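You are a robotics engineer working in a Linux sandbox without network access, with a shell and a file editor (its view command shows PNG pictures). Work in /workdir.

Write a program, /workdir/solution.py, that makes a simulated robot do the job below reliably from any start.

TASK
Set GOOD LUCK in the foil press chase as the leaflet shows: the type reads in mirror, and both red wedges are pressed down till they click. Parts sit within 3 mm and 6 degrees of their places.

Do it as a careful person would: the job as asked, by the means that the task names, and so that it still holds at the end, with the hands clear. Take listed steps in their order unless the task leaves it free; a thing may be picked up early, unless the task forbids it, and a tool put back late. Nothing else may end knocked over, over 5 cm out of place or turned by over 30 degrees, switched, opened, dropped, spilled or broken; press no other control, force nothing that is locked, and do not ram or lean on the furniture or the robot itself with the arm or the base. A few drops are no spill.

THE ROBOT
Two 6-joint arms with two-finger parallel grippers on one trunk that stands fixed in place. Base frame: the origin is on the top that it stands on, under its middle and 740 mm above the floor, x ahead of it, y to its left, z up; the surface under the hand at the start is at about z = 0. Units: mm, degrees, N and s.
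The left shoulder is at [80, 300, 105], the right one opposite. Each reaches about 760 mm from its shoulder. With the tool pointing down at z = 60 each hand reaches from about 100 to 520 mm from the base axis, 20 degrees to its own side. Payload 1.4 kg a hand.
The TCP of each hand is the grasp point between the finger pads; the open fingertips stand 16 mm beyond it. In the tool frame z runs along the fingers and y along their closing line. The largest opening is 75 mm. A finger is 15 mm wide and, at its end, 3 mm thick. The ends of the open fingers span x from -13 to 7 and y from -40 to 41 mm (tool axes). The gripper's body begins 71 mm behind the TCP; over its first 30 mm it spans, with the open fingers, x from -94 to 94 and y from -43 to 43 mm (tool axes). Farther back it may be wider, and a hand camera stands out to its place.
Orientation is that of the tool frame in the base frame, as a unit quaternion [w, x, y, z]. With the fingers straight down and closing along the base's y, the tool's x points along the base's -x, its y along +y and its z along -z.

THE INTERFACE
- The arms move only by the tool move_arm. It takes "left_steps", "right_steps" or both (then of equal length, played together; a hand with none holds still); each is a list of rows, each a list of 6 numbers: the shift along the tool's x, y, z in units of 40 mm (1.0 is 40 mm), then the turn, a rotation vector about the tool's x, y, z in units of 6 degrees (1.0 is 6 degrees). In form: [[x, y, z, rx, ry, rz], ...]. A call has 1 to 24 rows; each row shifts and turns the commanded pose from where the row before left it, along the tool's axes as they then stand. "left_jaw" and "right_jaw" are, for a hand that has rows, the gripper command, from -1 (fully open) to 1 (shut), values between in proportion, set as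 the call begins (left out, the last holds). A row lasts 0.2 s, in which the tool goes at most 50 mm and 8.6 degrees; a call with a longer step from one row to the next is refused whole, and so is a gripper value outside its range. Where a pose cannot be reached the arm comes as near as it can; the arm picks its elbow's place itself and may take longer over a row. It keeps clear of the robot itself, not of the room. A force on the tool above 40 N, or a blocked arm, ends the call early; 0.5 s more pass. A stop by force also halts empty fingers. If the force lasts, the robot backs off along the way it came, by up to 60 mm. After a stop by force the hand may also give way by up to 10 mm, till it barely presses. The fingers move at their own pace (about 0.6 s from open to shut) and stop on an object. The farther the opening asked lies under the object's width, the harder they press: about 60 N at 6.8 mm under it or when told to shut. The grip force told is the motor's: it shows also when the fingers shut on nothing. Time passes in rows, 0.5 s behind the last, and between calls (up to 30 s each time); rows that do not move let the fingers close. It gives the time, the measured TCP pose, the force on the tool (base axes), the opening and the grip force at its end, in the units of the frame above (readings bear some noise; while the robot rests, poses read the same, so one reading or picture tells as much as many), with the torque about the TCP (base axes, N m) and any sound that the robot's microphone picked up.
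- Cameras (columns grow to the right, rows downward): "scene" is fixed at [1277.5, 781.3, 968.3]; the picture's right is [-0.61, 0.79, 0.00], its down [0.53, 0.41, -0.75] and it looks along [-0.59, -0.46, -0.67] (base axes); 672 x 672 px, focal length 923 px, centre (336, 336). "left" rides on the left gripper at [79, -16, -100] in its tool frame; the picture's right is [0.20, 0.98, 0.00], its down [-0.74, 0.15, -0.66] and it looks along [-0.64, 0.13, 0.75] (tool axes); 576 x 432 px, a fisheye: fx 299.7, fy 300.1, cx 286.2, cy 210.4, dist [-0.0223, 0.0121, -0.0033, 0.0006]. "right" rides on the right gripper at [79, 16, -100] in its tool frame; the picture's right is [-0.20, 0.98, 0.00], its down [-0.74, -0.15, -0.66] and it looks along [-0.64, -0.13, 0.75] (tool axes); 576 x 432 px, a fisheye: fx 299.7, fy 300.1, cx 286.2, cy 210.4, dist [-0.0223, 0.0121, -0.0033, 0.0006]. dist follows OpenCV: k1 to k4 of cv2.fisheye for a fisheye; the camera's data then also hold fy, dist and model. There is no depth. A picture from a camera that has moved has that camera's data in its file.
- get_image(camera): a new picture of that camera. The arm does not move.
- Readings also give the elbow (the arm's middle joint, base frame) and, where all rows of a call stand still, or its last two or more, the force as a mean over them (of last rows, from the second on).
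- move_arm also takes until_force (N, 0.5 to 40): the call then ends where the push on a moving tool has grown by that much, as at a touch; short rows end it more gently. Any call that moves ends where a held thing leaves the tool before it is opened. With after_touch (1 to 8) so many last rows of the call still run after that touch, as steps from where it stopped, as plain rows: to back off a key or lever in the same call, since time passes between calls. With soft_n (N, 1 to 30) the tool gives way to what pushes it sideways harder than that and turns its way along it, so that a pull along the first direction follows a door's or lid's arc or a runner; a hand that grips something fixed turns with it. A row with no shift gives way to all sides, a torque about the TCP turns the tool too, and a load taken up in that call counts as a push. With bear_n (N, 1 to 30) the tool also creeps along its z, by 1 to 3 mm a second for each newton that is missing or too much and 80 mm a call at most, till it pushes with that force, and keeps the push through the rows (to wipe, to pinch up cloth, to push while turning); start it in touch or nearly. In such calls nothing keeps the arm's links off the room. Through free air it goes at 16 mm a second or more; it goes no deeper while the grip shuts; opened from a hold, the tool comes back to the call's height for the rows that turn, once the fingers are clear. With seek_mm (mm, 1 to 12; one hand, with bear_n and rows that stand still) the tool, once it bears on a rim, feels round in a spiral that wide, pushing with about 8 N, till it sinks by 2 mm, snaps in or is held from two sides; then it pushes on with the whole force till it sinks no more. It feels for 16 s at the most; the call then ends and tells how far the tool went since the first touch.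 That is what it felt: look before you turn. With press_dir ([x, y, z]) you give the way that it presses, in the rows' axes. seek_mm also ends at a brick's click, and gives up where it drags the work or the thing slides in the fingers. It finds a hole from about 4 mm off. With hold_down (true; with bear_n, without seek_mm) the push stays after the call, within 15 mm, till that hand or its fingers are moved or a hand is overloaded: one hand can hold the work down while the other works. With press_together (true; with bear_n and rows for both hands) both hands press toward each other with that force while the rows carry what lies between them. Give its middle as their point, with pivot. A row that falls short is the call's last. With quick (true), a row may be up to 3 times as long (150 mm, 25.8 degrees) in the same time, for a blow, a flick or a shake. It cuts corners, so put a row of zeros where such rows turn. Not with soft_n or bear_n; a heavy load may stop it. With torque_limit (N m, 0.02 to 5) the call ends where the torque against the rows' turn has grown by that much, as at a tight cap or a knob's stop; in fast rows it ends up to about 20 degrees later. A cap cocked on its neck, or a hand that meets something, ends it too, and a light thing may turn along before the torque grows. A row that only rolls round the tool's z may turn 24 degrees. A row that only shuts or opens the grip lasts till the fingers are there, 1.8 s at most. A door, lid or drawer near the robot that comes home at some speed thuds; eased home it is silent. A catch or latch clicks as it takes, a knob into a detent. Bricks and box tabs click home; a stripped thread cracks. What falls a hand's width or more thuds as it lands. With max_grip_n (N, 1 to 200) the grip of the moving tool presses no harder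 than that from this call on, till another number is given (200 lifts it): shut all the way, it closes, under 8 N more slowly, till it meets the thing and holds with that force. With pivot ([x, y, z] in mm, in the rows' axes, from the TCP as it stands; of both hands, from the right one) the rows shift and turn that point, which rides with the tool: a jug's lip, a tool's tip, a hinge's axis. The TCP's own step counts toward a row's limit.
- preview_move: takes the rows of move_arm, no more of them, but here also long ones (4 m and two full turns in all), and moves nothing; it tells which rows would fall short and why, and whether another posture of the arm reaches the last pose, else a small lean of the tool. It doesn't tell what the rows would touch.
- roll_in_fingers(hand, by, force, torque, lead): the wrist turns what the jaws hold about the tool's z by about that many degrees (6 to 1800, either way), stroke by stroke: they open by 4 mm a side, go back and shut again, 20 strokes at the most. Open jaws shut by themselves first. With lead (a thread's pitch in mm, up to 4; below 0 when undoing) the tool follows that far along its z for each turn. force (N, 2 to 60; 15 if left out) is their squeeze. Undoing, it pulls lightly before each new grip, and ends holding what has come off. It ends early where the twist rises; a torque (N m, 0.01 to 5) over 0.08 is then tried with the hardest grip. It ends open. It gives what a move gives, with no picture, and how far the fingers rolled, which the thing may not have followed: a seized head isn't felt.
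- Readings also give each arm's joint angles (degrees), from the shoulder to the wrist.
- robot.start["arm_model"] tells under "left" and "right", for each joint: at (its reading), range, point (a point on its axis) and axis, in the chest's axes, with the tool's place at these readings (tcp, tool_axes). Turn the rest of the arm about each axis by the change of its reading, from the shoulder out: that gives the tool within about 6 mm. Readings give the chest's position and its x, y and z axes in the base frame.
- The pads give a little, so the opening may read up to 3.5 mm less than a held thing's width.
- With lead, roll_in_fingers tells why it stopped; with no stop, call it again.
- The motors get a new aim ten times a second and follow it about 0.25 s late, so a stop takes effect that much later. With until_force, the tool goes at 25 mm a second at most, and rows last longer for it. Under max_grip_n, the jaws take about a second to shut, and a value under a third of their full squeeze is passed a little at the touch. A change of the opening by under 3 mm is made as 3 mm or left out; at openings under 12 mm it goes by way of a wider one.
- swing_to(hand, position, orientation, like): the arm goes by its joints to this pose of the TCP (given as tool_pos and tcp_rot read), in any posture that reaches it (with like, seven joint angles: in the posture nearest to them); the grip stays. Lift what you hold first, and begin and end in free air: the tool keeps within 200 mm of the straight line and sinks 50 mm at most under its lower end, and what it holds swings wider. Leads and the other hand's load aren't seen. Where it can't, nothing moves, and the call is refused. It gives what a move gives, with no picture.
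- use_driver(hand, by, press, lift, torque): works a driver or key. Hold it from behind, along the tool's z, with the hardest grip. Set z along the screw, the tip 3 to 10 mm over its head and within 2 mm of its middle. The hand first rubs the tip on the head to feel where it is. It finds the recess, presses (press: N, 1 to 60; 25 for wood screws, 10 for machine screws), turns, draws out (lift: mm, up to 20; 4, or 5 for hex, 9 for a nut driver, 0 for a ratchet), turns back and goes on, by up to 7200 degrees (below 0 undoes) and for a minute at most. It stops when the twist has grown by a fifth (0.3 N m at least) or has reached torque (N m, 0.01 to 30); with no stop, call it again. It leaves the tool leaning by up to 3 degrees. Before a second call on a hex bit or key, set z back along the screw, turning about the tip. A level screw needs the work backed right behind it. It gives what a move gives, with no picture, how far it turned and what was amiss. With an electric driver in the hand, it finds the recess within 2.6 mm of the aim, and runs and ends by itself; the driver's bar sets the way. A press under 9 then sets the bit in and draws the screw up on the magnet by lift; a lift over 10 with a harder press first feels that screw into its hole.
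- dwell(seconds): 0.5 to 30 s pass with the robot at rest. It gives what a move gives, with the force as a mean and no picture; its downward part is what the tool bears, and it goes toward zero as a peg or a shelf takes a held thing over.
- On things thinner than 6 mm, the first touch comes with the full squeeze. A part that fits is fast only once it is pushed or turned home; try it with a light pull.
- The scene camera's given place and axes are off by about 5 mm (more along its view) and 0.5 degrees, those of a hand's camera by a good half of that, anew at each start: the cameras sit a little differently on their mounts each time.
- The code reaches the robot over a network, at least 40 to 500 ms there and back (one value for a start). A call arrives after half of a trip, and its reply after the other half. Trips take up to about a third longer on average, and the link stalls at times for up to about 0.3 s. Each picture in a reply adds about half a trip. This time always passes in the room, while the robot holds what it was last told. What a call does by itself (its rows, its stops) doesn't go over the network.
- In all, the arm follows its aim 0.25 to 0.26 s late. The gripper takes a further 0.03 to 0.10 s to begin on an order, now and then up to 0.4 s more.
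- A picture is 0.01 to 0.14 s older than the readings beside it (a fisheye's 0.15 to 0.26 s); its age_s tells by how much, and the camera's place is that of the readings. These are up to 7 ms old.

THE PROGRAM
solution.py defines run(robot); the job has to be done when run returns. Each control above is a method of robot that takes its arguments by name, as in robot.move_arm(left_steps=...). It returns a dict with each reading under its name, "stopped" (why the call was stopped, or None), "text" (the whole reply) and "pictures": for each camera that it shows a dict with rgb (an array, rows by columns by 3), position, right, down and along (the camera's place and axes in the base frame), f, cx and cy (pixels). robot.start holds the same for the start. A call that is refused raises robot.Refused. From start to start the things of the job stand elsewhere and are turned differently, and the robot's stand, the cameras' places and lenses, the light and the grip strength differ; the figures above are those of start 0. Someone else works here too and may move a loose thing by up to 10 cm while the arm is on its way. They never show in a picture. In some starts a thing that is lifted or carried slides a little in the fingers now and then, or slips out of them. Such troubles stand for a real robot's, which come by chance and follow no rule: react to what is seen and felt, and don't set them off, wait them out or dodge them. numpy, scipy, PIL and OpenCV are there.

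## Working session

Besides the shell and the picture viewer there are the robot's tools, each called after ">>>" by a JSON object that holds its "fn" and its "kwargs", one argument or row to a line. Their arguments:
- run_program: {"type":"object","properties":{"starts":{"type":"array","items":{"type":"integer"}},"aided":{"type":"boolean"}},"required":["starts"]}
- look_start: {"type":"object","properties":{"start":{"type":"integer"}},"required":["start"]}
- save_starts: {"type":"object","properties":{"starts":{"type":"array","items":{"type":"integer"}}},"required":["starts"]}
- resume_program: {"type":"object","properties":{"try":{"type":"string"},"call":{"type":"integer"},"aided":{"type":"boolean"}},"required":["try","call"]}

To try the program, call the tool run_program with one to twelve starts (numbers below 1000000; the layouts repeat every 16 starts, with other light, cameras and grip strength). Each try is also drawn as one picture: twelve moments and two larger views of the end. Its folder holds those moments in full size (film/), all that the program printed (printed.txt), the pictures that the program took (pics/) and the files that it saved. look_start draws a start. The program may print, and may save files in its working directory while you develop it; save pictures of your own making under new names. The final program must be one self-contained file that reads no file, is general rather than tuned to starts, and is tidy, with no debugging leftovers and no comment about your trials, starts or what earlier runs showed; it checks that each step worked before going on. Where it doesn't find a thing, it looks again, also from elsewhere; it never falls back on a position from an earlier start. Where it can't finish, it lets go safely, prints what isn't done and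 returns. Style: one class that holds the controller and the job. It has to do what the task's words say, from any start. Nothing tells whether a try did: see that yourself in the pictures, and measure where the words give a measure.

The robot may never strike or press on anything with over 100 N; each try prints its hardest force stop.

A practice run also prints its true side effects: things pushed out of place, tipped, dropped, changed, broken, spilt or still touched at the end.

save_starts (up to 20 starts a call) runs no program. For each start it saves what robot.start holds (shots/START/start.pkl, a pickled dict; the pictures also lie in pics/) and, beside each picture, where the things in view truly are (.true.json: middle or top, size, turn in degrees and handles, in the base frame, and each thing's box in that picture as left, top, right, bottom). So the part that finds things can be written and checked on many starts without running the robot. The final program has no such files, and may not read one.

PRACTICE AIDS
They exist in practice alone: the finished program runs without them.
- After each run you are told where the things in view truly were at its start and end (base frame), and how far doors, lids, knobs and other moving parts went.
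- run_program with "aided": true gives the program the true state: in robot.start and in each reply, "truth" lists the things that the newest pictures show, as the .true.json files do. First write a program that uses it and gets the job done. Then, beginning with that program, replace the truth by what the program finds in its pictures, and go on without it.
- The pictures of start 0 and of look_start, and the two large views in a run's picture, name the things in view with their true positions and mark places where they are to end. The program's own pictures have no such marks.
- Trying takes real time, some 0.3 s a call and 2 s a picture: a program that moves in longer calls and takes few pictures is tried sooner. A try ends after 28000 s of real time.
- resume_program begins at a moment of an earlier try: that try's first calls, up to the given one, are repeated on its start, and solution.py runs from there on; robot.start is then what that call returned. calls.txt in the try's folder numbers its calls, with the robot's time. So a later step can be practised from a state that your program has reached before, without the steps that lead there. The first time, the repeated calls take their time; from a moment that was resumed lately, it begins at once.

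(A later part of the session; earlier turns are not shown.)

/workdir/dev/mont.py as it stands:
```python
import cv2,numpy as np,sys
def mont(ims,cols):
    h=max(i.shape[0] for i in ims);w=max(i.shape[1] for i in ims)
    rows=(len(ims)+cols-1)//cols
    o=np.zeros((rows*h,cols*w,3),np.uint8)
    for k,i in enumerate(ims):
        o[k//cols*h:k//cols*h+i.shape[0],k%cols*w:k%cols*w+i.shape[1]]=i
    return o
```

```bash
cd /workdir && cat src/e_state.py
```

```text
class TypeSetter:
    """Keeps a map of the bench, works the arms and sets the type."""

    def __init__(self, robot):
        self.robot, self.reply = robot, robot.start
        self.mishaps = (RuntimeError, LookupError, ValueError, cv2.error, robot.Refused)
        self.command = {hand: self.reading(hand) for hand in SIDE}
        self.joints = {hand: solve(hand, self.command[hand]) for hand in SIDE}
        self.pictured = dict(self.joints)
        self.mount = dict(MOUNT)
        self.jaw = {hand: self.reply[hand + "_opening"] for hand in SIDE}
        self.held = {hand: None for hand in SIDE}
        self.forbidden, self.dead_ends = {hand: [] for hand in SIDE}, {hand: [] for hand in SIDE}
        self.swings = {hand: [] for hand in SIDE}
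        self.chase = self.leaflet = None
        self.parts, self.views, self.last_seen, self.clicks, self.misses = [], {}, {}, 0, 0
        self.outlook, self.stands, self.scanned, self.working = {}, [], np.zeros(len(BENCH), bool), None
        self.random = np.random.default_rng(0)
        # One Kalman filter holds the errors of the arms and of the scene camera, and the things' places.
        self.state, self.covariance = np.zeros(0), np.zeros((0, 0))
        self.slots = {hand: self.add_states(ERROR_MEANS, ERROR_SIZES) for hand in SIDE}
        self.slots["scene"] = self.add_states(np.zeros(6), [5, 5, 12, 0.5, 0.5, 0.5])
        for hand in SIDE:
            self.learn(lambda errors: true_frames(hand, self.joints[hand], errors)[3, :3, 3], self.slots[hand],
                       self.command[hand][:3, 3], 5 ** 2 * np.eye(3))

    # ------------------------------------------------------------ the map

    def add_states(self, values, sizes):
        slots = len(self.state) + np.arange(len(values))
        self.state = np.r_[self.state, values]
        self.covariance = np.pad(self.covariance, (0, len(values)))
        self.covariance[slots, slots] = np.square(sizes)
        return slots

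    def learn(self, predict, slots, measured, noise, limit=np.inf):
        """Takes in a measurement, unless it surprises by more than the limit."""
        state, across = self.state, self.covariance[:, slots]
        for _ in range(3):
            value, jacobian = slopes(predict, state[slots])
            news = measured - value + jacobian @ (state - self.state)[slots]
            weight = np.linalg.inv(jacobian @ across[slots] @ jacobian.T + noise)
            state = self.state + across @ jacobian.T @ weight @ news
        if news @ weight @ news > limit:
            return False
        self.state = state
        self.covariance = self.covariance - across @ jacobian.T @ weight @ jacobian @ across.T
        return True

    def loosen(self, hand):
        """The joints' play is known the less, the farther they have turned since the last picture."""
        slots = self.slots[hand][PLAY]
        kept = np.exp(-np.abs(self.joints[hand] - self.pictured[hand]) / 6 - 0.03)
        self.state[slots] *= kept
        self.covariance[slots] *= kept[:, None]
        self.covariance[:, slots] *= kept
        self.covariance[slots, slots] += (1 - kept ** 2) * ERROR_SIZES[PLAY] ** 2
        self.pictured[hand] = self.joints[hand]

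    def errors(self, hand):
        return self.state[self.slots[hand]]

    def reading(self, hand):
        w, x, y, z = self.reply[hand + "_tcp_rot"]
        pose = shift(*self.reply[hand + "_tool_pos"])
        pose[:3, :3] = Rotation.from_quat([x, y, z, w]).as_matrix()
        return pose

    def tool(self, hand):
        """Where the tool truly is."""
        return true_frames(hand, self.joints[hand], self.errors(hand))[3]

    def new_thing(self, name, shape, pose):
        """A thing for the map. `where` is the bench, the chase or a hand; in the last two, `local` is its pose there.

        `seen` is the view that last showed it, `sure` tells whether one did from close by, and `seat` is its
        place once it is set."""
        thing = Record(name=name, shape=shape, slots=self.add_states(np.zeros(3), np.zeros(3)), seen=None, seat=None,
                       clicked=False)
        self.lay(thing, pose)
        return thing

    def lay(self, thing, pose, doubt=100.0):
        """Notes that a thing lies on the bench at about this pose."""
        thing.where, thing.sure = "bench", False
        thing.face, self.state[thing.slots] = place_of(thing.shape, pose)
        self.covariance[thing.slots] = self.covariance[:, thing.slots] = 0
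        self.covariance[thing.slots, thing.slots] = doubt ** 2

    def knows(self, part):
        return any(part is other for other in self.parts)

    def forget(self, part):
        self.last_seen[part.name] = self.middle_of(part)
        self.parts = [other for other in self.parts if other is not part]
        self.held = {hand: None if held is part else held for hand, held in self.held.items()}

    def pose_of(self, thing):
        if thing.where == "bench":
            return lying(thing.shape, thing.face, self.state[thing.slots])
        return (self.pose_of(self.chase) if thing.where == "chase" else self.tool(thing.where)) @ thing.local

    def middle_of(self, thing):
        return carry(self.pose_of(thing), thing.shape.middle)

    # ------------------------------------------------------------ looking

    def camera_pose(self, view, errors):
        if view.camera == "scene":
            return view.read @ twist(errors)
        return true_frames(view.camera, view.joints, errors)[3] @ self.mount[view.camera]

    def take_view(self, camera):
        """A new picture, with what the other arm hides taken out."""
        view = self.views[camera] = make_view(self.robot.get_image(camera=camera)["pictures"][camera])
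        view.camera, view.read = camera, view.pose
        if camera in SIDE:
            view.joints = self.joints[camera] = solve(camera, view.read @ invert(MOUNT[camera]))
            view.fingers = fingers_shape(self.reply[camera + "_opening"])
            self.loosen(camera)
        self.aim(view)
        for hand in SIDE:
            if hand != camera:
                frames = true_frames(hand, self.joints[hand], self.errors(hand))
                cover_balls(view, arm_balls(frames, hand_balls(hand, self.jaw[hand])))
        return view

    def aim(self, view):
        """Gives a view the camera's pose as it is now known, and what stands in its way."""
        view.pose = self.camera_pose(view, self.state[self.slots[view.camera]])
        view.blockers = [(np.eye(4), POLE[:1] + TURRETS)]
        if view.camera in SIDE:
            view.blockers.append((view.pose @ invert(self.mount[view.camera]), view.fingers.solids))

    def neighbours(self, thing, point):
        """The poses and solids of the other things near a point."""
        things = [part for part in self.parts if part.name != "block"] + [self.chase, self.leaflet]
        return [(self.pose_of(other), other.shape.solids) for other in things if other and other is not thing
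                and (other.shape.kind == "leaflet" or np.linalg.norm((self.middle_of(other) - point)[:2]) < 200)]

    def hidden_by_leaflet(self, camera, points, margin):
        if not self.leaflet:
            return np.zeros(len(points), bool)
        back = invert(self.pose_of(self.leaflet))
        return is_hidden(carry(back, camera[:3, 3]), carry(back, points), LEAFLET.solids, margin)

    def find_fingers(self, view):
        """Finds how the camera sits on the gripper, from the outline of the fingers."""
        hand = view.camera
        tool = view.pose @ invert(MOUNT[hand])
        poses = [shift(*depth * view.pose[:3, 2]) @ tool for depth in range(-9, 10, 3)]
        fit = best_fit(view, view.fingers, poses, 9, (3, 3, 4, 0.25, 0.25, 0.25), (), tool)
        if fit and fit.quality > 0.7:
            self.mount[hand] = invert(fit.pose) @ view.pose
            self.aim(view)
            self.outlook[hand] = cv2.erode(view.clear & 1 - silhouette(view, fit.pose, view.fingers.solids),
                                           np.ones((31, 31)), borderValue=0)

    def note(self, view, thing, fit, limit=np.inf):
        """Learns from where a view shows a thing on the bench."""
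        seen_from, middle = view.pose, carry(fit.pose, thing.shape.middle)
        sight = np.r_[middle - view.pose[:3, 3], 0, 0, 0]
        range_error, sizes = FIT_ERRORS.get(thing.shape.kind, FIT_ERRORS["small"])
        noise = fit.covariance + np.diag(np.square(sizes)) + range_error ** 2 * np.outer(sight, sight)

        def miss(values):
            pose = seen_from @ invert(self.camera_pose(view, values[:-3])) @ lying(thing.shape, thing.face, values[-3:])
            return untwist(about(-middle, pose @ invert(fit.pose)))

        taken = self.learn(miss, np.r_[self.slots[view.camera], thing.slots], np.zeros(6), noise, limit)
        self.aim(view)
        return taken

    def doubt(self, view, thing):
        """How far a thing may show from where it is expected: three shifts and three turns."""
        slots = np.r_[self.slots[view.camera], thing.slots]
        middle, back = self.middle_of(thing), invert(self.pose_of(thing))

        def miss(values):
            pose = view.pose @ invert(self.camera_pose(view, values[:-3])) @ lying(thing.shape, thing.face, values[-3:])
            return untwist(about(-middle, pose @ back))

        jacobian = slopes(miss, self.state[slots])[1]
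        return np.sqrt(np.diag(jacobian @ self.covariance[np.ix_(slots, slots)] @ jacobian.T))

    def track(self, view, thing, sought=False):
        """Looks for a thing where it was. A part that is plainly gone is struck off the map."""
        pose, shape, middle = self.pose_of(thing), thing.shape, self.middle_of(thing)
        others = self.neighbours(thing, middle)
        edges = visible_edges(view, shape, pose, others)
        is_part = shape.kind not in ("chase", "leaflet")
        in_passing = is_part and not sought
        far = np.linalg.norm(middle - view.pose[:3, 3]) > 450
        if edges.share < (0.6 if in_passing or far else 0.25) or (in_passing and not in_range(view, middle)):
            return
        doubt = self.doubt(view, thing)
        turns = np.arange(-1, 1.01, 0.25) * 2.5 * doubt[5] if doubt[5] > 1 else [0]
        poses = [about(middle, turn(Z, angle)) @ pose for angle in turns]
        fit = thing.name != "block" and best_fit(view, shape, poses, 3 * doubt[:3].max() + 3,
                                                 2 * doubt + [2, 2, 2, 0.5, 0.5, 3], others, pose)
        plain = (edges.share > 0.9 and in_range(view, middle) and (sought or is_close(view, middle) or not thing.sure)
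                 and not is_shaded(view, pose, shape, 90 if shape.kind == "spacer" else 25))
        close = plain and is_close(view, middle)
        if fit and close and not thing.sure and shape.kind in ("wedge", "spacer"):
            _, rival = recognise(view, shape.kind, middle, others) or (None, None)
            if likelier(fit, rival) is rival and gap(fit.pose, rival.pose)[1] > 15:
                fit = rival
                self.lay(thing, fit.pose)
        if fit and (shape.kind != "type" or thing.face or not plain or reads_as(view, thing.name, fit.pose)):
            if not self.note(view, thing, fit, 30 if is_part else 80) and is_part:
                self.lay(thing, fit.pose)
                self.note(view, thing, fit)
            thing.seen, thing.sure = view, thing.sure or close
        elif is_part and plain:
            self.forget(thing)

    def covers(self, view):
        """What a view is known to show, but for the chase."""
        things = [part for part in self.parts if part.where != "bench" or part.seen is view] + [self.leaflet]
        return [(np.eye(4), PLATES)] + [(self.pose_of(thing), thing.shape.solids) for thing in things if thing]

    def add_part(self, view, name, fit, instead=()):
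        """Puts a part on the map, in the stead of others and of the unknown blocks at its place."""
        part, chase = self.new_thing(name, SHAPES[name], fit.pose), self.pose_of(self.chase)
        self.parts = [old for old in self.parts if all(old is not other for other in instead) and not (
            old.name == "block" and np.linalg.norm(self.middle_of(old) - self.middle_of(part)) < 25)] + [part]
        part.seen, part.sure = view, fit.share > 0.9 and is_close(view, self.middle_of(part))
        foot = self.middle_of(part) * [1, 1, 0]
        if is_level(part.shape, fit.pose) and distance(foot[None], [(chase, CHASE.solids)]) > 0.1:
            self.note(view, part, fit)
        else:
            part.where, part.local = "chase", invert(chase) @ fit.pose
        return part

    def discover(self, view):
        """Adds the parts on the bench that a view shows and the map lacks; what it can't tell is an unknown block."""
        for kind, point in find_spots(view, self.covers(view) + [(self.pose_of(self.chase), CHASE.solids)]):
            around = [part for part in self.parts if part.where not in SIDE
                      and np.linalg.norm(self.middle_of(part) - point) < (75 if kind == "bar" else 20)]
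            near = [part for part in around
                    if part.where == "bench" and part.shape.kind == kind and part.name != "block"]
            if (any(part.seen is view or part.sure and not is_close(view, point) for part in near)
                    or kind in ("spacer", "bar") and self.hidden_by_leaflet(view.pose, point[None], 10)):
                continue
            others = self.neighbours(near[0] if near else None, point)
            found = recognise(view, kind, point, others)
            if found and found[1].share > 0.8:
                self.add_part(view, *found, near)
            elif kind in ("type", "wedge") and not around:
                self.parts.append(self.new_thing("block", SHAPES["block"], shift(*point[:2])))
                self.lay(self.parts[-1], shift(*point[:2]), 5)

    def find_fallen(self, view, name):
        """Adds a missing part that a view shows toppled, or on the chase."""
        chase, covers = (self.pose_of(self.chase), CHASE.solids), self.covers(view)
        label = [(chase[0], LABEL)] if name == "spacer" else []
        spots = find_spots(view, covers + [chase]) + find_spots(view, covers + label, chase)
        fits = [fit_fallen(view, name, point, self.neighbours(None, point)) for kind, point in spots
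                if kind == SHAPES[name].kind and is_close(view, point)]
        fits = [fit for fit in fits if fit]
        if fits:
            self.add_part(view, name, max(fits, key=lambda fit: fit.worth))

    def find_held(self, view, thorough):
        """Measures how a held part sits between the fingers."""
        part, tool = self.held[view.camera], view.pose @ invert(self.mount[view.camera])
        others, last = self.neighbours(part, tool[:3, 3]), tool @ part.local
        poses = [tool @ about(PAD * Z, turn(Y, angle)) @ part.local for angle in range(-12, 13, 4)]
        fit = not thorough and best_fit(view, part.shape, [last], 3, (1.5, 0.5, 1, 0.5, 1, 0.5), others, last,
                                        axes=tool)
        fit = fit or best_fit(view, part.shape, poses, 4, (3, 0.5, 1.5, 0.5, 4, 0.5), others, tool @ part.grip,
                              axes=tool, least=0.4)
        if thorough and (part.name == "bar" or not fit and part.name != "spacer"):
            alongs = range(-24, 25, 8) if part.name == "bar" else (0,)
            poses = [tool @ shift(z=slide) @ about(PAD * Z, turn(Y, angle)) @ part.local @ shift(along)
                     for angle, slide, along in product(range(-42, 43, 6), (0, 6), alongs)]
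            rival = best_fit(view, part.shape, poses, 10 if len(alongs) == 1 else 5, (6, 0.5, 6, 0.5, 12, 0.5), (),
                             tries=6, axes=tool)
            if likelier(fit, rival) is not fit:
                fit, part.grip = rival, invert(tool) @ rival.pose
        if fit:
            part.local, part.seen = invert(tool) @ fit.pose, view

    def find_seated(self, view, part, sought):
        """Measures how a part lies in the chase. One that was seen in its seat can only have slid along the row."""
        chase, pose = self.pose_of(self.chase), self.pose_of(part)
        others = self.neighbours(part, pose[:3, 3])
        rest, poses, slack, spread = pose, [pose], 6, (3, 3, 3, 4, 4, 4)
        if part.seat is not None:
            rest = chase @ shift(self.offset(part, part.seat)[0]) @ part.seat @ self.facing(part, pose)
            poses += [shift(*along * chase[:3, 0]) @ rest for along in (0, -3, 3, -6, 6, -9)]
            slack, spread = 3, (6, 2, 2.5, 5, 5, 5) if sought else (6, 1, 0.5, 1, 1, 2)
        if visible_edges(view, part.shape, rest, others).share < 0.25 or not in_range(view, pose[:3, 3]):
            return
        fit = best_fit(view, part.shape, poses, slack, spread, others, rest, axes=chase,
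                       least=0.3 if part.name == "bar" else 0.45)
        if fit:
            part.local, part.seen = invert(chase) @ fit.pose, view

    def look(self, hand, thorough=True, sought=None):
        """Takes a picture with a hand's camera and brings the map up to date."""
        view = self.take_view(hand)
        if self.held[hand]:
            self.find_held(view, thorough)
        self.track(view, self.chase)
        if sought:
            (self.track if sought.where == "bench" else self.find_seated)(view, sought, True)
        if thorough:
            if self.leaflet:
                self.track(view, self.leaflet)
            for part in sorted(self.parts, key=lambda part: np.linalg.norm(self.middle_of(part) - view.pose[:3, 3])):
                if part.where == "bench" and part is not sought:
                    self.track(view, part)
                elif part.where == "chase" and part is not sought and self.chase.seen is view:
                    self.find_seated(view, part, part.seen is None)
            self.discover(view)
            self.scanned |= self.shown(hand, self.tool(hand)) > 0.3
        return view
```

```bash
cd /workdir && cat src/f_motion.py src/g_plan.py; cat dev/tr.sh dev/sum.sh; ls dev/x*.py
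```

```text
    # ------------------------------------------------------------ moving

    def take_reply(self, reply):
        self.reply = reply
        self.joints = {hand: solve(hand, self.reading(hand)) for hand in SIDE}
        self.clicks += "snap" in reply.get("heard", "")

    def send(self, hand, poses, step=40.0, rest=1, **options):
        """Leads the commanded pose through these poses, given as they read. Tells why it stopped, if it did."""
        path = [self.command[hand]]
        for pose in poses:
            start, whole = path[-1], untwist(invert(path[-1]) @ pose)
            count = int(max(np.linalg.norm(whole[:3]) / step, np.linalg.norm(whole[3:]) / min(8, step / 2))) + 1
            path += [start @ twist(whole * (i + 1) / count) for i in range(count)]
        path += [path[-1]] * rest
        for first in range(0, len(path) - 1, 24):
            piece = path[first:first + 25]
            self.take_reply(self.robot.move_arm(**{hand + "_steps": rows_between(piece)}, **options))
            self.command[hand] = self.reading(hand) if self.reply["stopped"] else piece[-1]
            part = self.held[hand]
            if part and not self.grips(hand, part.width):
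                self.forget(part)
                raise RuntimeError(f"the {part.name} slipped out of the fingers")
            if self.reply["stopped"]:
                break
        return self.reply["stopped"]

    def grips(self, hand, width):
        return -4.5 < self.reply[hand + "_opening"] - width < 3

    def arrived(self, hand):
        """Whether a hand in free air has followed its command. The command is known only as a sum of
        rows, so it is drawn towards the reading each time."""
        length, angle = gap(self.command[hand], self.reading(hand))
        followed = length < 10 and angle < 3
        lag = untwist(invert(self.command[hand]) @ self.reading(hand))
        self.command[hand] = self.command[hand] @ twist(lag * (0.5 if followed else 1))
        return followed and not self.reply["stopped"]

    def set_jaw(self, hand, opening):
        self.send(hand, [], rest=1, **{hand + "_jaw": float(1 - 2 * opening / WIDEST)})
        self.jaw[hand] = self.reply[hand + "_opening"]

    def read_as(self, hand, pose, force):
        """The command that brings the tool truly to this pose, and has it push there with this force."""
        joints = joints_to_read(hand, pose, self.errors(hand))
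        if leeway(joints) < -1:
            raise RuntimeError("out of reach")
        return arm_frames(hand, pushing(hand, joints, force))[3]

    def room(self, hand, without=None, parked=False, berth=BERTHS[-1]):
        """What an arm has to keep clear of, each with its margin; the leaflet's is the berth."""
        other = OTHER[hand]
        joints = joints_to_read(other, aimed(other, *PARKED), self.errors(other)) if parked else self.joints[other]
        balls = arm_balls(true_frames(other, joints, self.errors(other)), hand_balls(other, WIDEST)[:25])
        sideways = [self.middle_of(part)[1] for part in self.parts if part.name != "block"] + [0]
        walls = [(0, 0, 1, -1.5), (1, 0, 0, 110), (0, -1, 0, max(480, max(sideways) + 170)),
                 (0, 1, 0, max(480, 170 - min(sideways)))]
        planes = [np.tile(wall, (10, 1)) for wall in walls]
        groups = [(np.eye(4), POLE + TURRETS, 12), (np.eye(4), PLATES, 0)]
        for thing in self.parts + [self.chase, self.leaflet]:
            if thing and thing is not without and thing.where not in SIDE:
                margin = {"chase": 0.8, "leaflet": berth}.get(thing.shape.kind, 2.5 if thing.where == "bench" else 0.6)
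                groups.append((self.pose_of(thing), thing.shape.solids, margin))
        for pose, solids, margin in groups:
            planes += [np.resize(body.planes, (10, 4)) @ invert(pose) - [0, 0, 0, margin] for body in solids]
        return Record(planes=np.array(planes), balls=balls + [0, 0, 0, 24 if parked else 14])

    def clearance_at(self, hand, joints, tool_balls, room):
        """How far an arm keeps from the room, from its own upper arm and from forbidden postures."""
        frames = true_frames(hand, joints, self.errors(hand))
        x, y, z, radius = carry_balls(invert(frames[0]) @ frames[3], tool_balls).T
        own = np.linalg.norm([x, y, z - z.clip(0, UPPER_ARM)], axis=0) - 0.5 * radius - 45
        postures = [4 * (np.linalg.norm((joints - posture) * [1, 1, 1, 0.7, 0.5, 0.3]) - 4)
                    for posture in self.forbidden[hand]]
        return min(clearance(arm_balls(frames, tool_balls)[1:], room), own.min(), *postures)

    def forbid(self, hand, pose):
        """Notes a posture that an arm did not get to."""
        self.forbidden[hand].append(joints_to_read(hand, pose, self.errors(hand)))

    def is_cut_off(self, hand, joints):
        """Whether an arm has never swung this far, and has twice found no way to about here."""
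        swing, had = joints[..., 0], self.swings[hand] + [self.joints[hand][0]]
        return (((swing < min(had) - 5) | (swing > max(had) + 5))
                & (sum(np.abs(swing - end) < 35 for end in self.dead_ends[hand]) > 1))

    def allows(self, hand, path):
        """Asks the robot whether it would follow these joint angles near its own body; forbids what it would not."""
        poses = [self.command[hand]] + [arm_frames(hand, joints)[3] for joints in path]
        if not any(is_cramped(hand, joints) for joints in path):
            return True
        kept = np.unique(np.linspace(0, len(path), 25).round().astype(int))
        text = self.robot.preview_move(**{hand + "_steps": rows_between([poses[i] for i in kept])})["text"]
        short = re.search(r"fall short: row (\d+)", text)
        if short:
            self.forbidden[hand].append(path[kept[int(short[1])] - 1])
        return not short

    def link(self, hand, nodes, balls, room):
        """The shortest free way from the first posture to the second, by way of any of the others, or None."""
        spare = [self.clearance_at(hand, joints, balls, room) for joints in nodes]
        kept = [i for i in range(len(nodes)) if i < 2 or spare[i] > 8 and leeway(nodes[i]) > 3]
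        lengths = np.linalg.norm((nodes[kept, None] - nodes[kept]) * [1.5, 1.5, 1.2, 1, 1, 0.6], axis=-1) + 3
        legs = {}
        for _ in range(400):
            total, before = dijkstra(lengths, indices=1, return_predecessors=True)
            if not np.isfinite(total[0]):
                break
            chain = [0]
            while chain[-1] != 1:
                chain.append(before[chain[-1]])
            for a, b in zip(chain, chain[1:]):
                if (a, b) not in legs:
                    legs[a, b] = sweep(hand, nodes[kept[a]], nodes[kept[b]])
                    wanted = np.minimum(7, spare[kept[a]] - 1 + 10 * np.arange(len(legs[a, b])))
                    if any(self.clearance_at(hand, joints, balls, room) < least
                           for joints, least in zip(legs[a, b][:-1], wanted)):
                        lengths[a, b] = lengths[b, a] = 0
                        break
            else:
                return [joints for leg in zip(chain, chain[1:]) for joints in legs[leg]]
        return None

    def find_path(self, hand, goal):
        """A free way from here to a pose, as joint angles. Where there is none, it raises a LookupError."""
        balls = hand_balls(hand, max(self.jaw[hand], 25))
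        if self.held[hand]:
            corners = self.held[hand].shape.solids[0].corners
            points = np.unique([a + share * (b - a) for a, b, share in product(corners, corners[:2], (0, 0.3, 0.7))],
                               axis=0)
            balls = np.r_[balls, carry_balls(self.held[hand].local, np.c_[points, np.zeros(len(points))])]
        here = self.tool(hand)
        stops = [here, goal] + [above(pose, height) for pose in (here, goal) for height in (20, 50)]
        stops += [shift(*turn(Z, angle)[:3, 0] * 60) @ here for angle in range(0, 360, 45) if here[2, 3] > 80]
        swings = [self.joints[hand][0], solve(hand, goal)[0]]
        stops += [aimed(hand, self.random.uniform(min(swings) - 20, max(swings) + 20), *self.random.uniform(
            (170, 80, -110, -20), (400, 170, 110, 20))) for _ in range(70)]
        nodes = joints_to_read(hand, np.array(stops), self.errors(hand))
        nodes[0] = self.joints[hand]
        if leeway(nodes[1]) < 0:
            raise LookupError("out of reach")
        if any(np.abs(nodes[1] - posture).max() < 2 for posture in self.forbidden[hand]):
            raise LookupError("the robot's body is in the way")
        for berth in BERTHS:
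            room = self.room(hand, berth=berth)
            spare = [self.clearance_at(hand, joints, balls, room) for joints in nodes[:2]]
            path = (spare[0] > 4 or berth == BERTHS[-1]) and self.link(hand, nodes, balls, room)
            if path:
                return path
        if spare[1] < 15:
            self.forbid(hand, goal)
        if min(spare) > 5 and not self.held[hand]:
            self.dead_ends[hand].append(nodes[1][0])
        raise LookupError("no free way")

    def travel(self, hand, goal, opening=None):
        """Takes a hand through free air to a pose; the other one is parked first, if it can be."""
        with suppress(LookupError):
            self.park(OTHER[hand])
        self.working = hand
        self.drive(hand, goal, opening)

    def park(self, hand):
        if gap(self.tool(hand), aimed(hand, *PARKED))[0] > 40:
            self.drive(hand, aimed(hand, *PARKED))

    def drive(self, hand, goal, opening=None):
        """Takes a hand along a free way to a pose, and checks that it got there."""
        self.swings[hand].append(self.joints[hand][0])
        paths = (self.find_path(hand, goal) for _ in range(6))
        path = next((path for path in paths if self.allows(hand, path)), None)
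        if not path:
            raise LookupError("the robot's body is in the way")
        stopped = self.send(hand, [arm_frames(hand, joints)[3] for joints in path], 48, rest=2)
        if not self.arrived(hand):
            raise RuntimeError(stopped or "the arm fell short")
        if opening is not None and abs(opening - self.jaw[hand]) > 2:
            self.set_jaw(hand, opening)

    # ------------------------------------------------------------ searching

    def shown(self, hand, tool):
        """How well the hand's camera would show each point of the bench from this pose, from 0 to 1."""
        view = Record(**{**vars(self.views[hand]), "pose": tool @ self.mount[hand]})
        eye = view.pose[:3, 3]
        clear = sample(self.outlook[hand], pixels_of(view, np.eye(4), BENCH)[None], cv2.INTER_NEAREST)[0] > 0
        clear &= in_range(view, BENCH) & ~is_hidden(eye, BENCH, POLE[:1] + TURRETS, 5)
        clear &= ~self.hidden_by_leaflet(view.pose, BENCH, 5)
        return clear * ((420 - np.linalg.norm(BENCH - eye, axis=1)) / 160).clip(0, 1)

    def survey(self, is_done, centre, spread=220.0, pictures=30, missing=None, side=NONE):
        """Looks over the bench, from the centre outwards and by choice from one side, until is_done() holds."""
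        tools = ((hand, aimed(hand, *stand)) for hand in self.outlook for stand in STANDS)
        self.stands = self.stands or [(hand, tool, self.shown(hand, tool)) for hand, tool in tools
                                      if leeway(solve(hand, tool)) > 9]
        stands, wanted = list(self.stands), np.exp(-np.linalg.norm(BENCH - centre, axis=1) / spread)
        while stands and pictures and not is_done():
            doubtful = sum(np.linalg.norm(BENCH - self.middle_of(part), axis=1) < 30
                           for part in self.parts if part.where == "bench" and not part.sure)
            worth = [shown @ (wanted * (1 + 10 * doubtful))
                     * np.exp(5 * unit((tool @ MOUNT[hand])[:3, 3] - centre) @ side)
                     / (1 + np.abs(solve(hand, tool) - self.joints[hand]).max() / 200 + 0.5 * (hand != self.working))
                     for hand, tool, shown in stands]
            for index in np.argsort(worth)[::-1]:
                (hand, tool, shown), stands[index] = stands[index], None
                if self.is_free(hand, tool, WIDEST, self.room(hand, parked=True), 15, (0,)):
                    break
            else:
                break
            stands, pictures = [stand for stand in stands if stand], pictures - 1
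            try:
                self.travel(hand, tool, WIDEST)
            except self.mishaps:
                continue
            view = self.look(hand)
            if missing and not is_done():
                self.find_fallen(view, missing)
            wanted *= 1 - 0.9 * shown
        return is_done()

    # ------------------------------------------------------------ planning

    def free_spots(self, part):
        """Places on the bench where a part may be put down to be taken afresh."""
        known = np.array([self.middle_of(thing) for thing in self.parts + [self.chase] if thing.name != "block"])
        room = self.room("left", without=part, parked=True)
        room.planes = room.planes[1:]
        radius = np.linalg.norm(part.shape.size[:2]) / 2 + (10 if part.name == "bar" else 24)
        spots = [spot for spot in BENCH[self.scanned] if np.linalg.norm(known - spot, axis=1).min() < 160
                 and abs(spot[1]) < 390 and clearance(np.r_[spot[:2], 2, radius][None], room) > 0]
        chosen = [self.middle_of(part)] * (part.where == "bench")
        for spot in sorted(spots, key=lambda spot: np.linalg.norm(spot - known[-1])):
            if len(chosen) < 22 and all(np.linalg.norm(other - spot) > 55 for other in chosen):
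                chosen.append(spot)
        return chosen

    def is_free(self, hand, tool, opening, room, spare=0.0, heights=(0, 12, LIFT)):
        """Whether an arm keeps clear of everything at this pose and on the way down to it."""
        balls, errors = hand_balls(hand, opening), self.errors(hand)
        return all(self.clearance_at(hand, joints_to_read(hand, above(tool, height), errors), balls, room) > spare
                   for height in heights)

    def would_reach(self, hand, tool):
        """Whether the robot would let a hand come down to this pose."""
        hover, goal = joints_to_read(hand, np.array([above(tool, LIFT), above(tool, -2)]), self.errors(hand))
        if not is_cramped(hand, goal):
            return True
        with suppress(LookupError):
            self.park(OTHER[hand])
        wide = solve(hand, aimed(hand, min(goal[0], 45), 330, 120))
        path = np.r_[np.linspace(self.joints[hand], wide, 4)[1:], np.linspace(wide, hover, 5)[1:], [goal]]
        if self.allows(hand, path):
            return True
        self.forbid(hand, tool)
        return False

    def hold_costs(self, poses, grasps, usable, least, skew=0):
        """The cost of each hand and grasp at each of a part's poses; infinite where the joints can't."""
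        tools = skewed(poses[:, None] @ grasps.poses[usable], skew)
        lean = np.degrees(np.arccos(-tools[..., 2, 2].clip(-1, 1)))
        costs = np.full((len(poses), 2, len(usable)), np.inf)
        for side, hand in enumerate(SIDE):
            low, high = (joints_to_read(hand, at, self.errors(hand)) for at in (tools, above(tools, LIFT)))
            room = np.minimum(leeway(low), leeway(high))
            strain = (14 - room).clip(0) / 4 + (low[..., 2] - 130).clip(0) / 5
            cost = 6 + grasps.costs[usable] + (lean / 25) ** 2 + strain
            able = (room >= least) & ~self.is_cut_off(hand, low) & (hand in self.outlook)
            costs[:, side, usable] = np.where(able, cost, np.inf)
        return costs.reshape(len(poses), -1)

    def plan(self, part, seat, skew=0):
        """The next move that brings a part towards its seat, by way of the bench if need be.

        The part's poses and the holds on it form a graph, in which the cheapest chain is sought."""
        grasps, hands = list_grasps(part.name), list(SIDE)
        rooms = {hand: self.room(hand, part, parked=True) for hand in hands}
        seats = [self.pose_of(self.chase) @ seat @ turn(Z, yaw) for yaw in ((0, 180) if part.name in TWO_WAY else (0,))]
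        poses = np.array([self.pose_of(part)] + seats)
        ends = len(poses)

        def hold(column):
            return hands[column // len(grasps.poses)], column % len(grasps.poses)

        @cache
        def fits(row, column, spare=0):
            hand, index = hold(column)
            tool = skewed(poses[row] @ grasps.poses[index], 0 if row else skew)
            opening = grasps.widths[index] + (RELEASE if 0 < row < ends else GAPE + abs(skew) / 2)
            return self.is_free(hand, tool, opening, rooms[hand], spare)

        costs = np.concatenate([self.hold_costs(poses[:1], grasps, grasps.on_face[part.face], 1.5, skew)]
                               + [self.hold_costs(pose[None], grasps, usable, 4)
                                  for pose, usable in zip(seats, grasps.seating)])
        for row, column in np.argwhere(np.isfinite(costs)):
            if not fits(row, column):
                costs[row, column] = np.inf
            elif row and not fits(row, column, 2):
                costs[row, column] += 1.2
        if not np.isfinite(costs[0]).any():
            return None
        costs[0] += self.random.uniform(0, 4 * max(0, self.misses - 1), costs.shape[1])
        if not np.isfinite(costs[0] + costs[1:].min(0)).any():
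            faces = sorted({0, part.face} | ({1, 2} if part.face == 5 else set()))
            traits = np.c_[grasps.poses[:, :3, :3].reshape(-1, 9).round(3) + 0.0, grasps.on_face[faces].T,
                           np.isfinite(costs).reshape(2 * ends, -1).T]
            distinct = np.isin(np.arange(len(traits)), np.unique(traits, axis=0, return_index=True)[1])
            for face, spot in product(faces, self.free_spots(part)):
                rests = np.array([lying(part.shape, face, np.r_[spot[:2], yaw]) for yaw in range(0, 360, 15)])
                detour = np.linalg.norm(spot - self.middle_of(self.chase)) / 400
                costs = np.r_[costs, self.hold_costs(rests, grasps, grasps.on_face[face] & distinct, 7) + detour]
                poses = np.r_[poses, rests]
        links = cheapest_chain(costs, range(1, ends), fits)
        if not links:
            return None
        hand, index = hold(links[0][1])
        return Record(hand=hand, grasp=grasps.poses[index], width=grasps.widths[index], skew=skew,
                      goal=poses[links[1][0]], seats=links[1][0] < ends, count=len(links) // 2)

#!/bin/bash
# tr.sh [run-prefix] [grep-pattern] : trace without the map dump, at most $N lines
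d=$(ls -d /workdir/runs/${1}* | tail -1); echo $d; grep -v -E '^    \S+ (bench|chase) [0-9]|^    (left|right|chase) \[|checkpoint' $d/trace.txt | grep -E "${2:-.}" | cut -c1-${W:-170} | ${T:-head} -n ${N:-70}
#!/bin/bash
for d in /workdir/runs/$1*; do echo -n "$(basename $d | cut -d_ -f2): "; grep -E '> enter|< enter|!! the|WIDE|raised|STOPPED|> lock|> drag|DROP|> inspect|< check|> put_aside|> set_down|< grip False|PRINT|Error' $d/trace.txt | sed -E 's/.*> enter <([a-zA-Z]+)>.*/ \1/; s/.*< enter True.*/+/; s/.*< enter False.*/-/; s/^\[([0-9]+)\] !! the (.*) slipped.*/[\1 SLIP \2]/; s/.*! set_part raised.*//; s/^\[([0-9]+)\] ! (\S+) raised (.*)/[\1 \2: \3]/; s/.*held (\S+) .*WIDE/[WIDE \1]/; s/.*STOPPED.*held thing.*//; s/ *\[([0-9]+)\] STOPPED.*/[\1 STOP]/; s/.*> lock.*/!/; s/.*> drag.*/(drag)/; s/^\[([0-9]+)\] DROP.*//; s/.*> inspect.*/i/; s/.*< check (\w+).*/ check=\1/; s/.*> put_aside.*/(aside)/; s/.*> set_down.*/./; s/^\[([0-9]+)\] < grip False.*/(\1 nogrip)/; s/PRINT GOOD.*/ OK/' | tr -d '\n' | cut -c1-${W:-700}; echo; done
dev/x1.py
dev/x10.py
dev/x11.py
dev/x12.py
dev/x13.py
dev/x14.py
dev/x15.py
dev/x16.py
dev/x2.py
dev/x3.py
dev/x4.py
dev/x5.py
dev/x6.py
dev/x7.py
dev/x8.py
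dev/x9.py
```

```bash
cd /workdir && N=70 W=170 dev/tr.sh 049_start176 'drag|nip|rake|raised|PRINT|grip|plan_|set_part|insert|set_down' ; cat dev/x16.py | head -40; cat dev/harness.py | head -120
```

```text
/workdir/runs/049_start176
[28] 56s > set_part bar [0. 0. 6.]h0
[28] 56s > drag <bar>
[28] 56s > plan_nip <bar> left
[28] < plan_nip <left nip [64.  0. 16.] z [-0.77 -0.01 -0.64] skew 23 stroke [-68. -17.   0.]> cpu 0.3
[28] 56s > grip <bar> <left nip [64.  0. 16.] z [-0.77 -0.01 -0.64] skew 23 stroke [-68. -17.   0.]>
[36] < grip True cpu 0.4
[41] 73s > drag <bar>
[41] 73s > plan_nip <bar> left
[41] < plan_nip <left nip [56. -0. 17.] z [-0.65  0.   -0.76] skew -3 stroke [-67. -21.   0.]> cpu 0.3
[41] 73s > grip <bar> <left nip [56. -0. 17.] z [-0.65  0.   -0.76] skew -3 stroke [-67. -21.   0.]>
[48] < grip True cpu 0.6
[53] 90s > grip <bar> <left lean 25 seats False n 2 skew 0 goal [380. 350.]>
[58] < grip True cpu 0.5
[59] 99s > set_down <bar> [380. 350.   0.]h-90
[61] ! set_down raised no room to put it down
PRINT Trouble with the bar: no room to put it down.
[62] 103s > set_down <bar> [380. 350.   0.]h-120 11
[71] 115s > grip <bar> <left lean 5 seats True n 1 skew 0 goal [446. 164.]>
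[73] < grip False cpu 0.7
[73] 119s > grip <bar> <left lean 5 seats True n 1 skew 0 goal [446. 164.]>
[80] < grip True cpu 0.8
[81] 128s > insert <bar> [0. 0. 6.]h0 [446.4 164.1   6. ]h180
[95] 148s > set_part spacer [52.3 22.   6. ]h0
[95] 148s > drag <spacer>
[95] 148s > plan_nip <spacer> left
[96] < plan_nip <left nip [ 0.  2. 20.] z [-0.01 -0.09 -1.  ] skew -2 stroke [70.  0.  0.]> cpu 0.1
[96] 148s > grip <spacer> <left nip [ 0.  2. 20.] z [-0.01 -0.09 -1.  ] skew -2 stroke [70.  0.  0.]>
[106] < grip True cpu 1.0
[111] 199s > drag <spacer>
[111] 199s > plan_nip <spacer> left
[111] < plan_nip <left nip [-0. -3. 19.] z [ 0.    0.01 -1.  ] skew -4 stroke [58. 39.  0.]> cpu 0.1
[111] 199s > grip <spacer> <left nip [-0. -3. 19.] z [ 0.    0.01 -1.  ] skew -4 stroke [58. 39.  0.]>
[120] < grip True cpu 0.9
[125] 248s > drag <spacer>
[125] 248s > plan_nip <spacer> left
[125] < plan_nip <left nip [-0.  8. 24.] z [ 0.02  0.1  -1.  ] skew -1 stroke [-34.  61.   0.]> cpu 0.1
[125] 248s > grip <spacer> <left nip [-0.  8. 24.] z [ 0.02  0.1  -1.  ] skew -1 stroke [-34.  61.   0.]>
[132] < grip True cpu 0.8
[137] 291s > drag <spacer>
[137] 291s > plan_nip <spacer> left
[137] < plan_nip <left nip [ 0.  5. 21.] z [-0.01  0.09 -1.  ] skew 4 stroke [ 12. -69.   0.]> cpu 0.1
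[137] 291s > grip <spacer> <left nip [ 0.  5. 21.] z [-0.01  0.09 -1.  ] skew 4 stroke [ 12. -69.   0.]>
[145] < grip True cpu 0.8
[150] 335s > drag <spacer>
[150] 335s > plan_nip <spacer> left
[150] < plan_nip <left nip [ 0. -4. 24.] z [-0.02  0.1  -0.99] skew 0 stroke [ 67. -22.   0.]> cpu 0.1
[150] 335s > grip <spacer> <left nip [ 0. -4. 24.] z [-0.02  0.1  -0.99] skew 0 stroke [ 67. -22.   0.]>
[157] < grip True cpu 0.9
[162] 378s > drag <spacer>
[162] 378s > plan_nip <spacer> left
[162] < plan_nip <left nip [ 1. 14. 20.] z [-0.05 -0.04 -1.  ] skew -3 stroke [-57.  41.   0.]> cpu 0.1
[162] 378s > grip <spacer> <left nip [ 1. 14. 20.] z [-0.05 -0.04 -1.  ] skew -3 stroke [-57.  41.   0.]>
[170] < grip True cpu 1.0
[175] 423s > drag <spacer>
[175] 423s > plan_nip <spacer> left
[175] < plan_nip <left nip [-0.  1. 21.] z [ 0.03  0.1  -0.99] skew 2 stroke [-28.  64.   0.]> cpu 0.1
[175] 423s > grip <spacer> <left nip [-0.  1. 21.] z [ 0.03  0.1  -0.99] skew 2 stroke [-28.  64.   0.]>
[182] < grip True cpu 0.8
[187] 466s > drag <spacer>
[187] 466s > plan_nip <spacer> left
[187] < plan_nip <left nip [-1.  3. 27.] z [ 0.04 -0.07 -1.  ] skew -1 stroke [  8. -70.   0.]> cpu 0.1
[187] 466s > grip <spacer> <left nip [-1.  3. 27.] z [ 0.04 -0.07 -1.  ] skew -1 stroke [  8. -70.   0.]>
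[194] < grip True cpu 1.0
[199] 510s > drag <spacer>
[199] 510s > plan_nip <spacer> left
[199] < plan_nip <left nip [-1. 12. 23.] z [ 0.05 -0.09 -0.99] skew 5 stroke [ 65. -26.   0.]> cpu 0.1
[199] 510s > grip <spacer> <left nip [-1. 12. 23.] z [ 0.05 -0.09 -0.99] skew 5 stroke [ 65. -26.   0.]>
[207] < grip True cpu 0.9
[212] 554s > drag <spacer>
[212] 554s > plan_nip <spacer> left
def experiment(J):
    J.working = 'right'
    J.find_fixtures()
    J.survey(lambda: False, np.array([650, -100, 12.]), 150, 4)
    J.survey(lambda: False, J.middle_of(J.chase), 100, 2)
    # what the interrupted try had set
    for name, seat in SEATS[:2]:
        p = J.new_thing(name, SHAPES[name], J.pose_of(J.chase) @ seat); p.where, p.local, p.seat = 'chase', seat.copy(), seat
        J.parts.append(p)
    J.survey(lambda: J.has_all(['spacer']), np.array([700, -50, 12.]), 150, 6)
    for name, seat in SEATS[2:3]: J.set_part(name, seat)
    J.let_go()


# ======== development harness (not part of the final program)
import pickle, os, time, traceback, base64, zlib, sys
np.set_printoptions(precision=2, suppress=True, linewidth=200)
TRACE = []
LOOKS = {}
SAVE_LOOKS = True


_print = print
def print(*a, **k):
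    _print(*a, **k); say('PRINT', *a)


def say(*a, **k):
    TRACE.append(' '.join(map(str, a)))
    with open(TRACE_FILE, 'a') as f: f.write(TRACE[-1] + '\n')


TRACE_FILE = 'trace.txt'


class Logged:
    def __init__(s, robot):
        s.r, s.log, s.n, s.truth = robot, [], 0, None
        s.Refused = robot.Refused
        s.start = robot.start
        s.truth = robot.start.get('truth')
        s.log.append(('start', {}, s.strip(robot.start)))

    def strip(s, r):
        r = dict(r)
        r['pictures'] = {c: {**p, 'rgb': cv2.imencode('.png', p['rgb'])[1]} for c, p in r.get('pictures', {}).items()}
        return r

    def __getattr__(s, name):
        def call(**k):
            s.n += 1
            try:
                r = getattr(s.r, name)(**k)
            except s.Refused as e:
                s.log.append((name, k, ('refused', str(e)))); say('REFUSED', e); raise
            s.log.append((name, k, s.strip(r)))
            if r.get('truth'): s.truth = r['truth']
            if name == 'preview_move':
                if 'short' in r['text']: say(f'  [{s.n}] preview', r['text'][:110])
            elif name != 'get_image':
                if r.get('stopped'): say(f'  [{s.n}] STOPPED', r['stopped'])
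                for key in r:
                    if 'sound' in key or 'heard' in key: say(f'  [{s.n}]', key, r[key])
            return r
        return call


def overlay(J, view, tag=''):
    im = view.image.astype(np.uint8)[..., ::-1].copy()
    im = cv2.resize(im, None, fx=2, fy=2, interpolation=cv2.INTER_CUBIC)
    for t in J.parts + [J.chase, J.leaflet]:
        if t:
            for a in visible_edges(view, t.shape, J.pose_of(t)).pixels:
                cv2.circle(im, tuple(np.round(((a + .5) * 2 - .5) * 16).astype(int)), 14,
                           (255, 255, 0) if t.seen is view else (0, 0, 255), -1, cv2.LINE_AA, 4)
    cv2.putText(im, f'{J.robot.n} {tag}', (3, 22), 0, .8, (0, 255, 255), 2)
    os.makedirs(DBG, exist_ok=True)
    cv2.imwrite(f'{DBG}/{J.robot.n:04d}.jpg', im, [cv2.IMWRITE_JPEG_QUALITY, 85])


def describe(a):
    if isinstance(a, Record):
        if hasattr(a, 'shape'): return f'<{a.name}>'
        if hasattr(a, 'tool'): return f'<{a.hand} rake {a.tool[:3, 3].round()} z {a.tool[:3, 2].round(2)} y {a.tool[:3, 1].round(2)} stroke {a.stroke.round()}>'
        if hasattr(a, 'stroke'): return f'<{a.hand} nip {a.grasp[:3, 3].round()} z {a.grasp[:3, 2].round(2)} skew {a.skew:.0f} stroke {a.stroke.round()}>'
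        if hasattr(a, 'grasp'): return f'<{a.hand} lean {np.degrees(np.arctan2(-a.grasp[2,0], -a.grasp[2,2])):.0f} seats {a.seats} n {a.count} skew {a.skew} goal {a.goal[:2,3].round()}>'
        return '<rec>'
    if isinstance(a, np.ndarray) and a.shape == (4, 4): return f'{a[:3,3].round(1)}h{heading(a[:,0]):.0f}'
    if callable(a): return "fn"
    if isinstance(a, (list, tuple)): return " ".join(map(describe, a))
    return str(a)[:60]


def traced(name):
    old = getattr(TypeSetter, name, None)
    if not old: return
    def new(J, *a, **k):
        t0 = time.process_time()
        say(f"[{J.robot.n}] {J.reply['clock']:.0f}s > {name}", *map(describe, a), flush=True)
        try:
            r = old(J, *a, **k)
        except Exception as e:
            if type(e) in (RuntimeError, LookupError): say(f'[{J.robot.n}] ! {name} raised', e); raise
            say(f'[{J.robot.n}] ! {name} raised Error', traceback.format_exc()[-900:]); raise
        if r is not None or name == 'plan': say(f'[{J.robot.n}] < {name}', describe(r), f'cpu {time.process_time() - t0:.1f}')
        return r
    setattr(TypeSetter, name, new)


_look = TypeSetter.look
def look(J, hand, *a, **k):
    old = list(J.parts)
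    if SAVE_LOOKS: LOOKS[J.robot.n + 1] = (freeze(J), hand, [[i for i, p in enumerate(J.parts) if p is x] if isinstance(x, Record) else x for x in a])
    t0 = time.process_time()
    v = _look(J, hand, *a, **k)
    isin = lambda p, l: any(p is o for o in l)
    new = [(p.name, p.face, *J.middle_of(p)[:2].round().astype(int).tolist()) for p in J.parts if not isin(p, old)]
    gone = [p.name for p in old if not isin(p, J.parts)]
    say(f'  [{J.robot.n}] look {hand}', describe(J.tool(hand)), 'C' if J.chase.seen is v else '-', 'L' if J.leaflet and J.leaflet.seen is v else '-',
          ' '.join(p.name + {'bench': '', 'chase': '*'}.get(p.where, '^') for p in J.parts if p.seen is v and isin(p, old)), f'NEW {new}' if new else '', f'GONE {gone}' if gone else '', f'{time.process_time() - t0:.1f}s')
    overlay(J, v)
    return v
TypeSetter.look = look
for _n in ('find_fixtures', 'survey', 'plan', 'grip', 'plan_nip', 'plan_rake', 'rake', 'set_down', 'insert', 'set_part', 'lock', 'check', 'verify', 'let_go', 'drag', 'put_aside', 'recover', 'inspect', 'add_part_no', 'drive_no', 'enter', 'advance_no'): traced(_n)
DBG = 'dbg'


def show_map(J):
    for p in J.parts: say('   ', p.name, p.where, p.face, J.middle_of(p).round(1), round(heading(J.pose_of(p)[:, 0]), 1))
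    say('    chase', J.state[J.chase.slots], 'leaflet', J.leaflet and J.state[J.leaflet.slots])
    for h in SIDE: say('   ', h, J.errors(h))
```

```bash
cd /workdir && ls runs/049_start176 runs/049_start177; ls runs/049_start177/pics | tail -3; cat dev/v.py
```

```text
runs/049_start176:
calls.txt
ck
dbg
film
film.png
log.pkl
looks.pkl
pics
printed.txt
solution.py
trace.txt

runs/049_start177:
calls.txt
ck
dbg
film
film.png
log.pkl
looks.pkl
pics
printed.txt
solution.py
trace.txt
512_right.png
516_right.json
516_right.png
import sys,glob,cv2
sys.path.insert(0,'/workdir/dev')
from mont import mont
d=sorted(glob.glob(f'/workdir/runs/{sys.argv[1]}*'))[-1];ims=[]
for a in sys.argv[2:]:
    n,*c=a.split(':');im=cv2.imread(f'{d}/dbg/{int(n):04d}.jpg')
    if c:
        x,y,r=map(int,c[0].split(',')) if c[0] else (576,380,260)
        im=cv2.resize(im[max(0,y-r):y+r,max(0,x-r):x+r],(640,640),interpolation=cv2.INTER_CUBIC);cv2.putText(im,n,(3,22),0,.8,(0,255,255),2)
    elif len(sys.argv)>3: im=cv2.resize(im,None,fx=.6,fy=.6,interpolation=cv2.INTER_AREA)
    ims.append(im)
cv2.imwrite('/workdir/dev/m0.png',mont(ims,min(len(ims),2 if len(ims)<5 else 3)))
```

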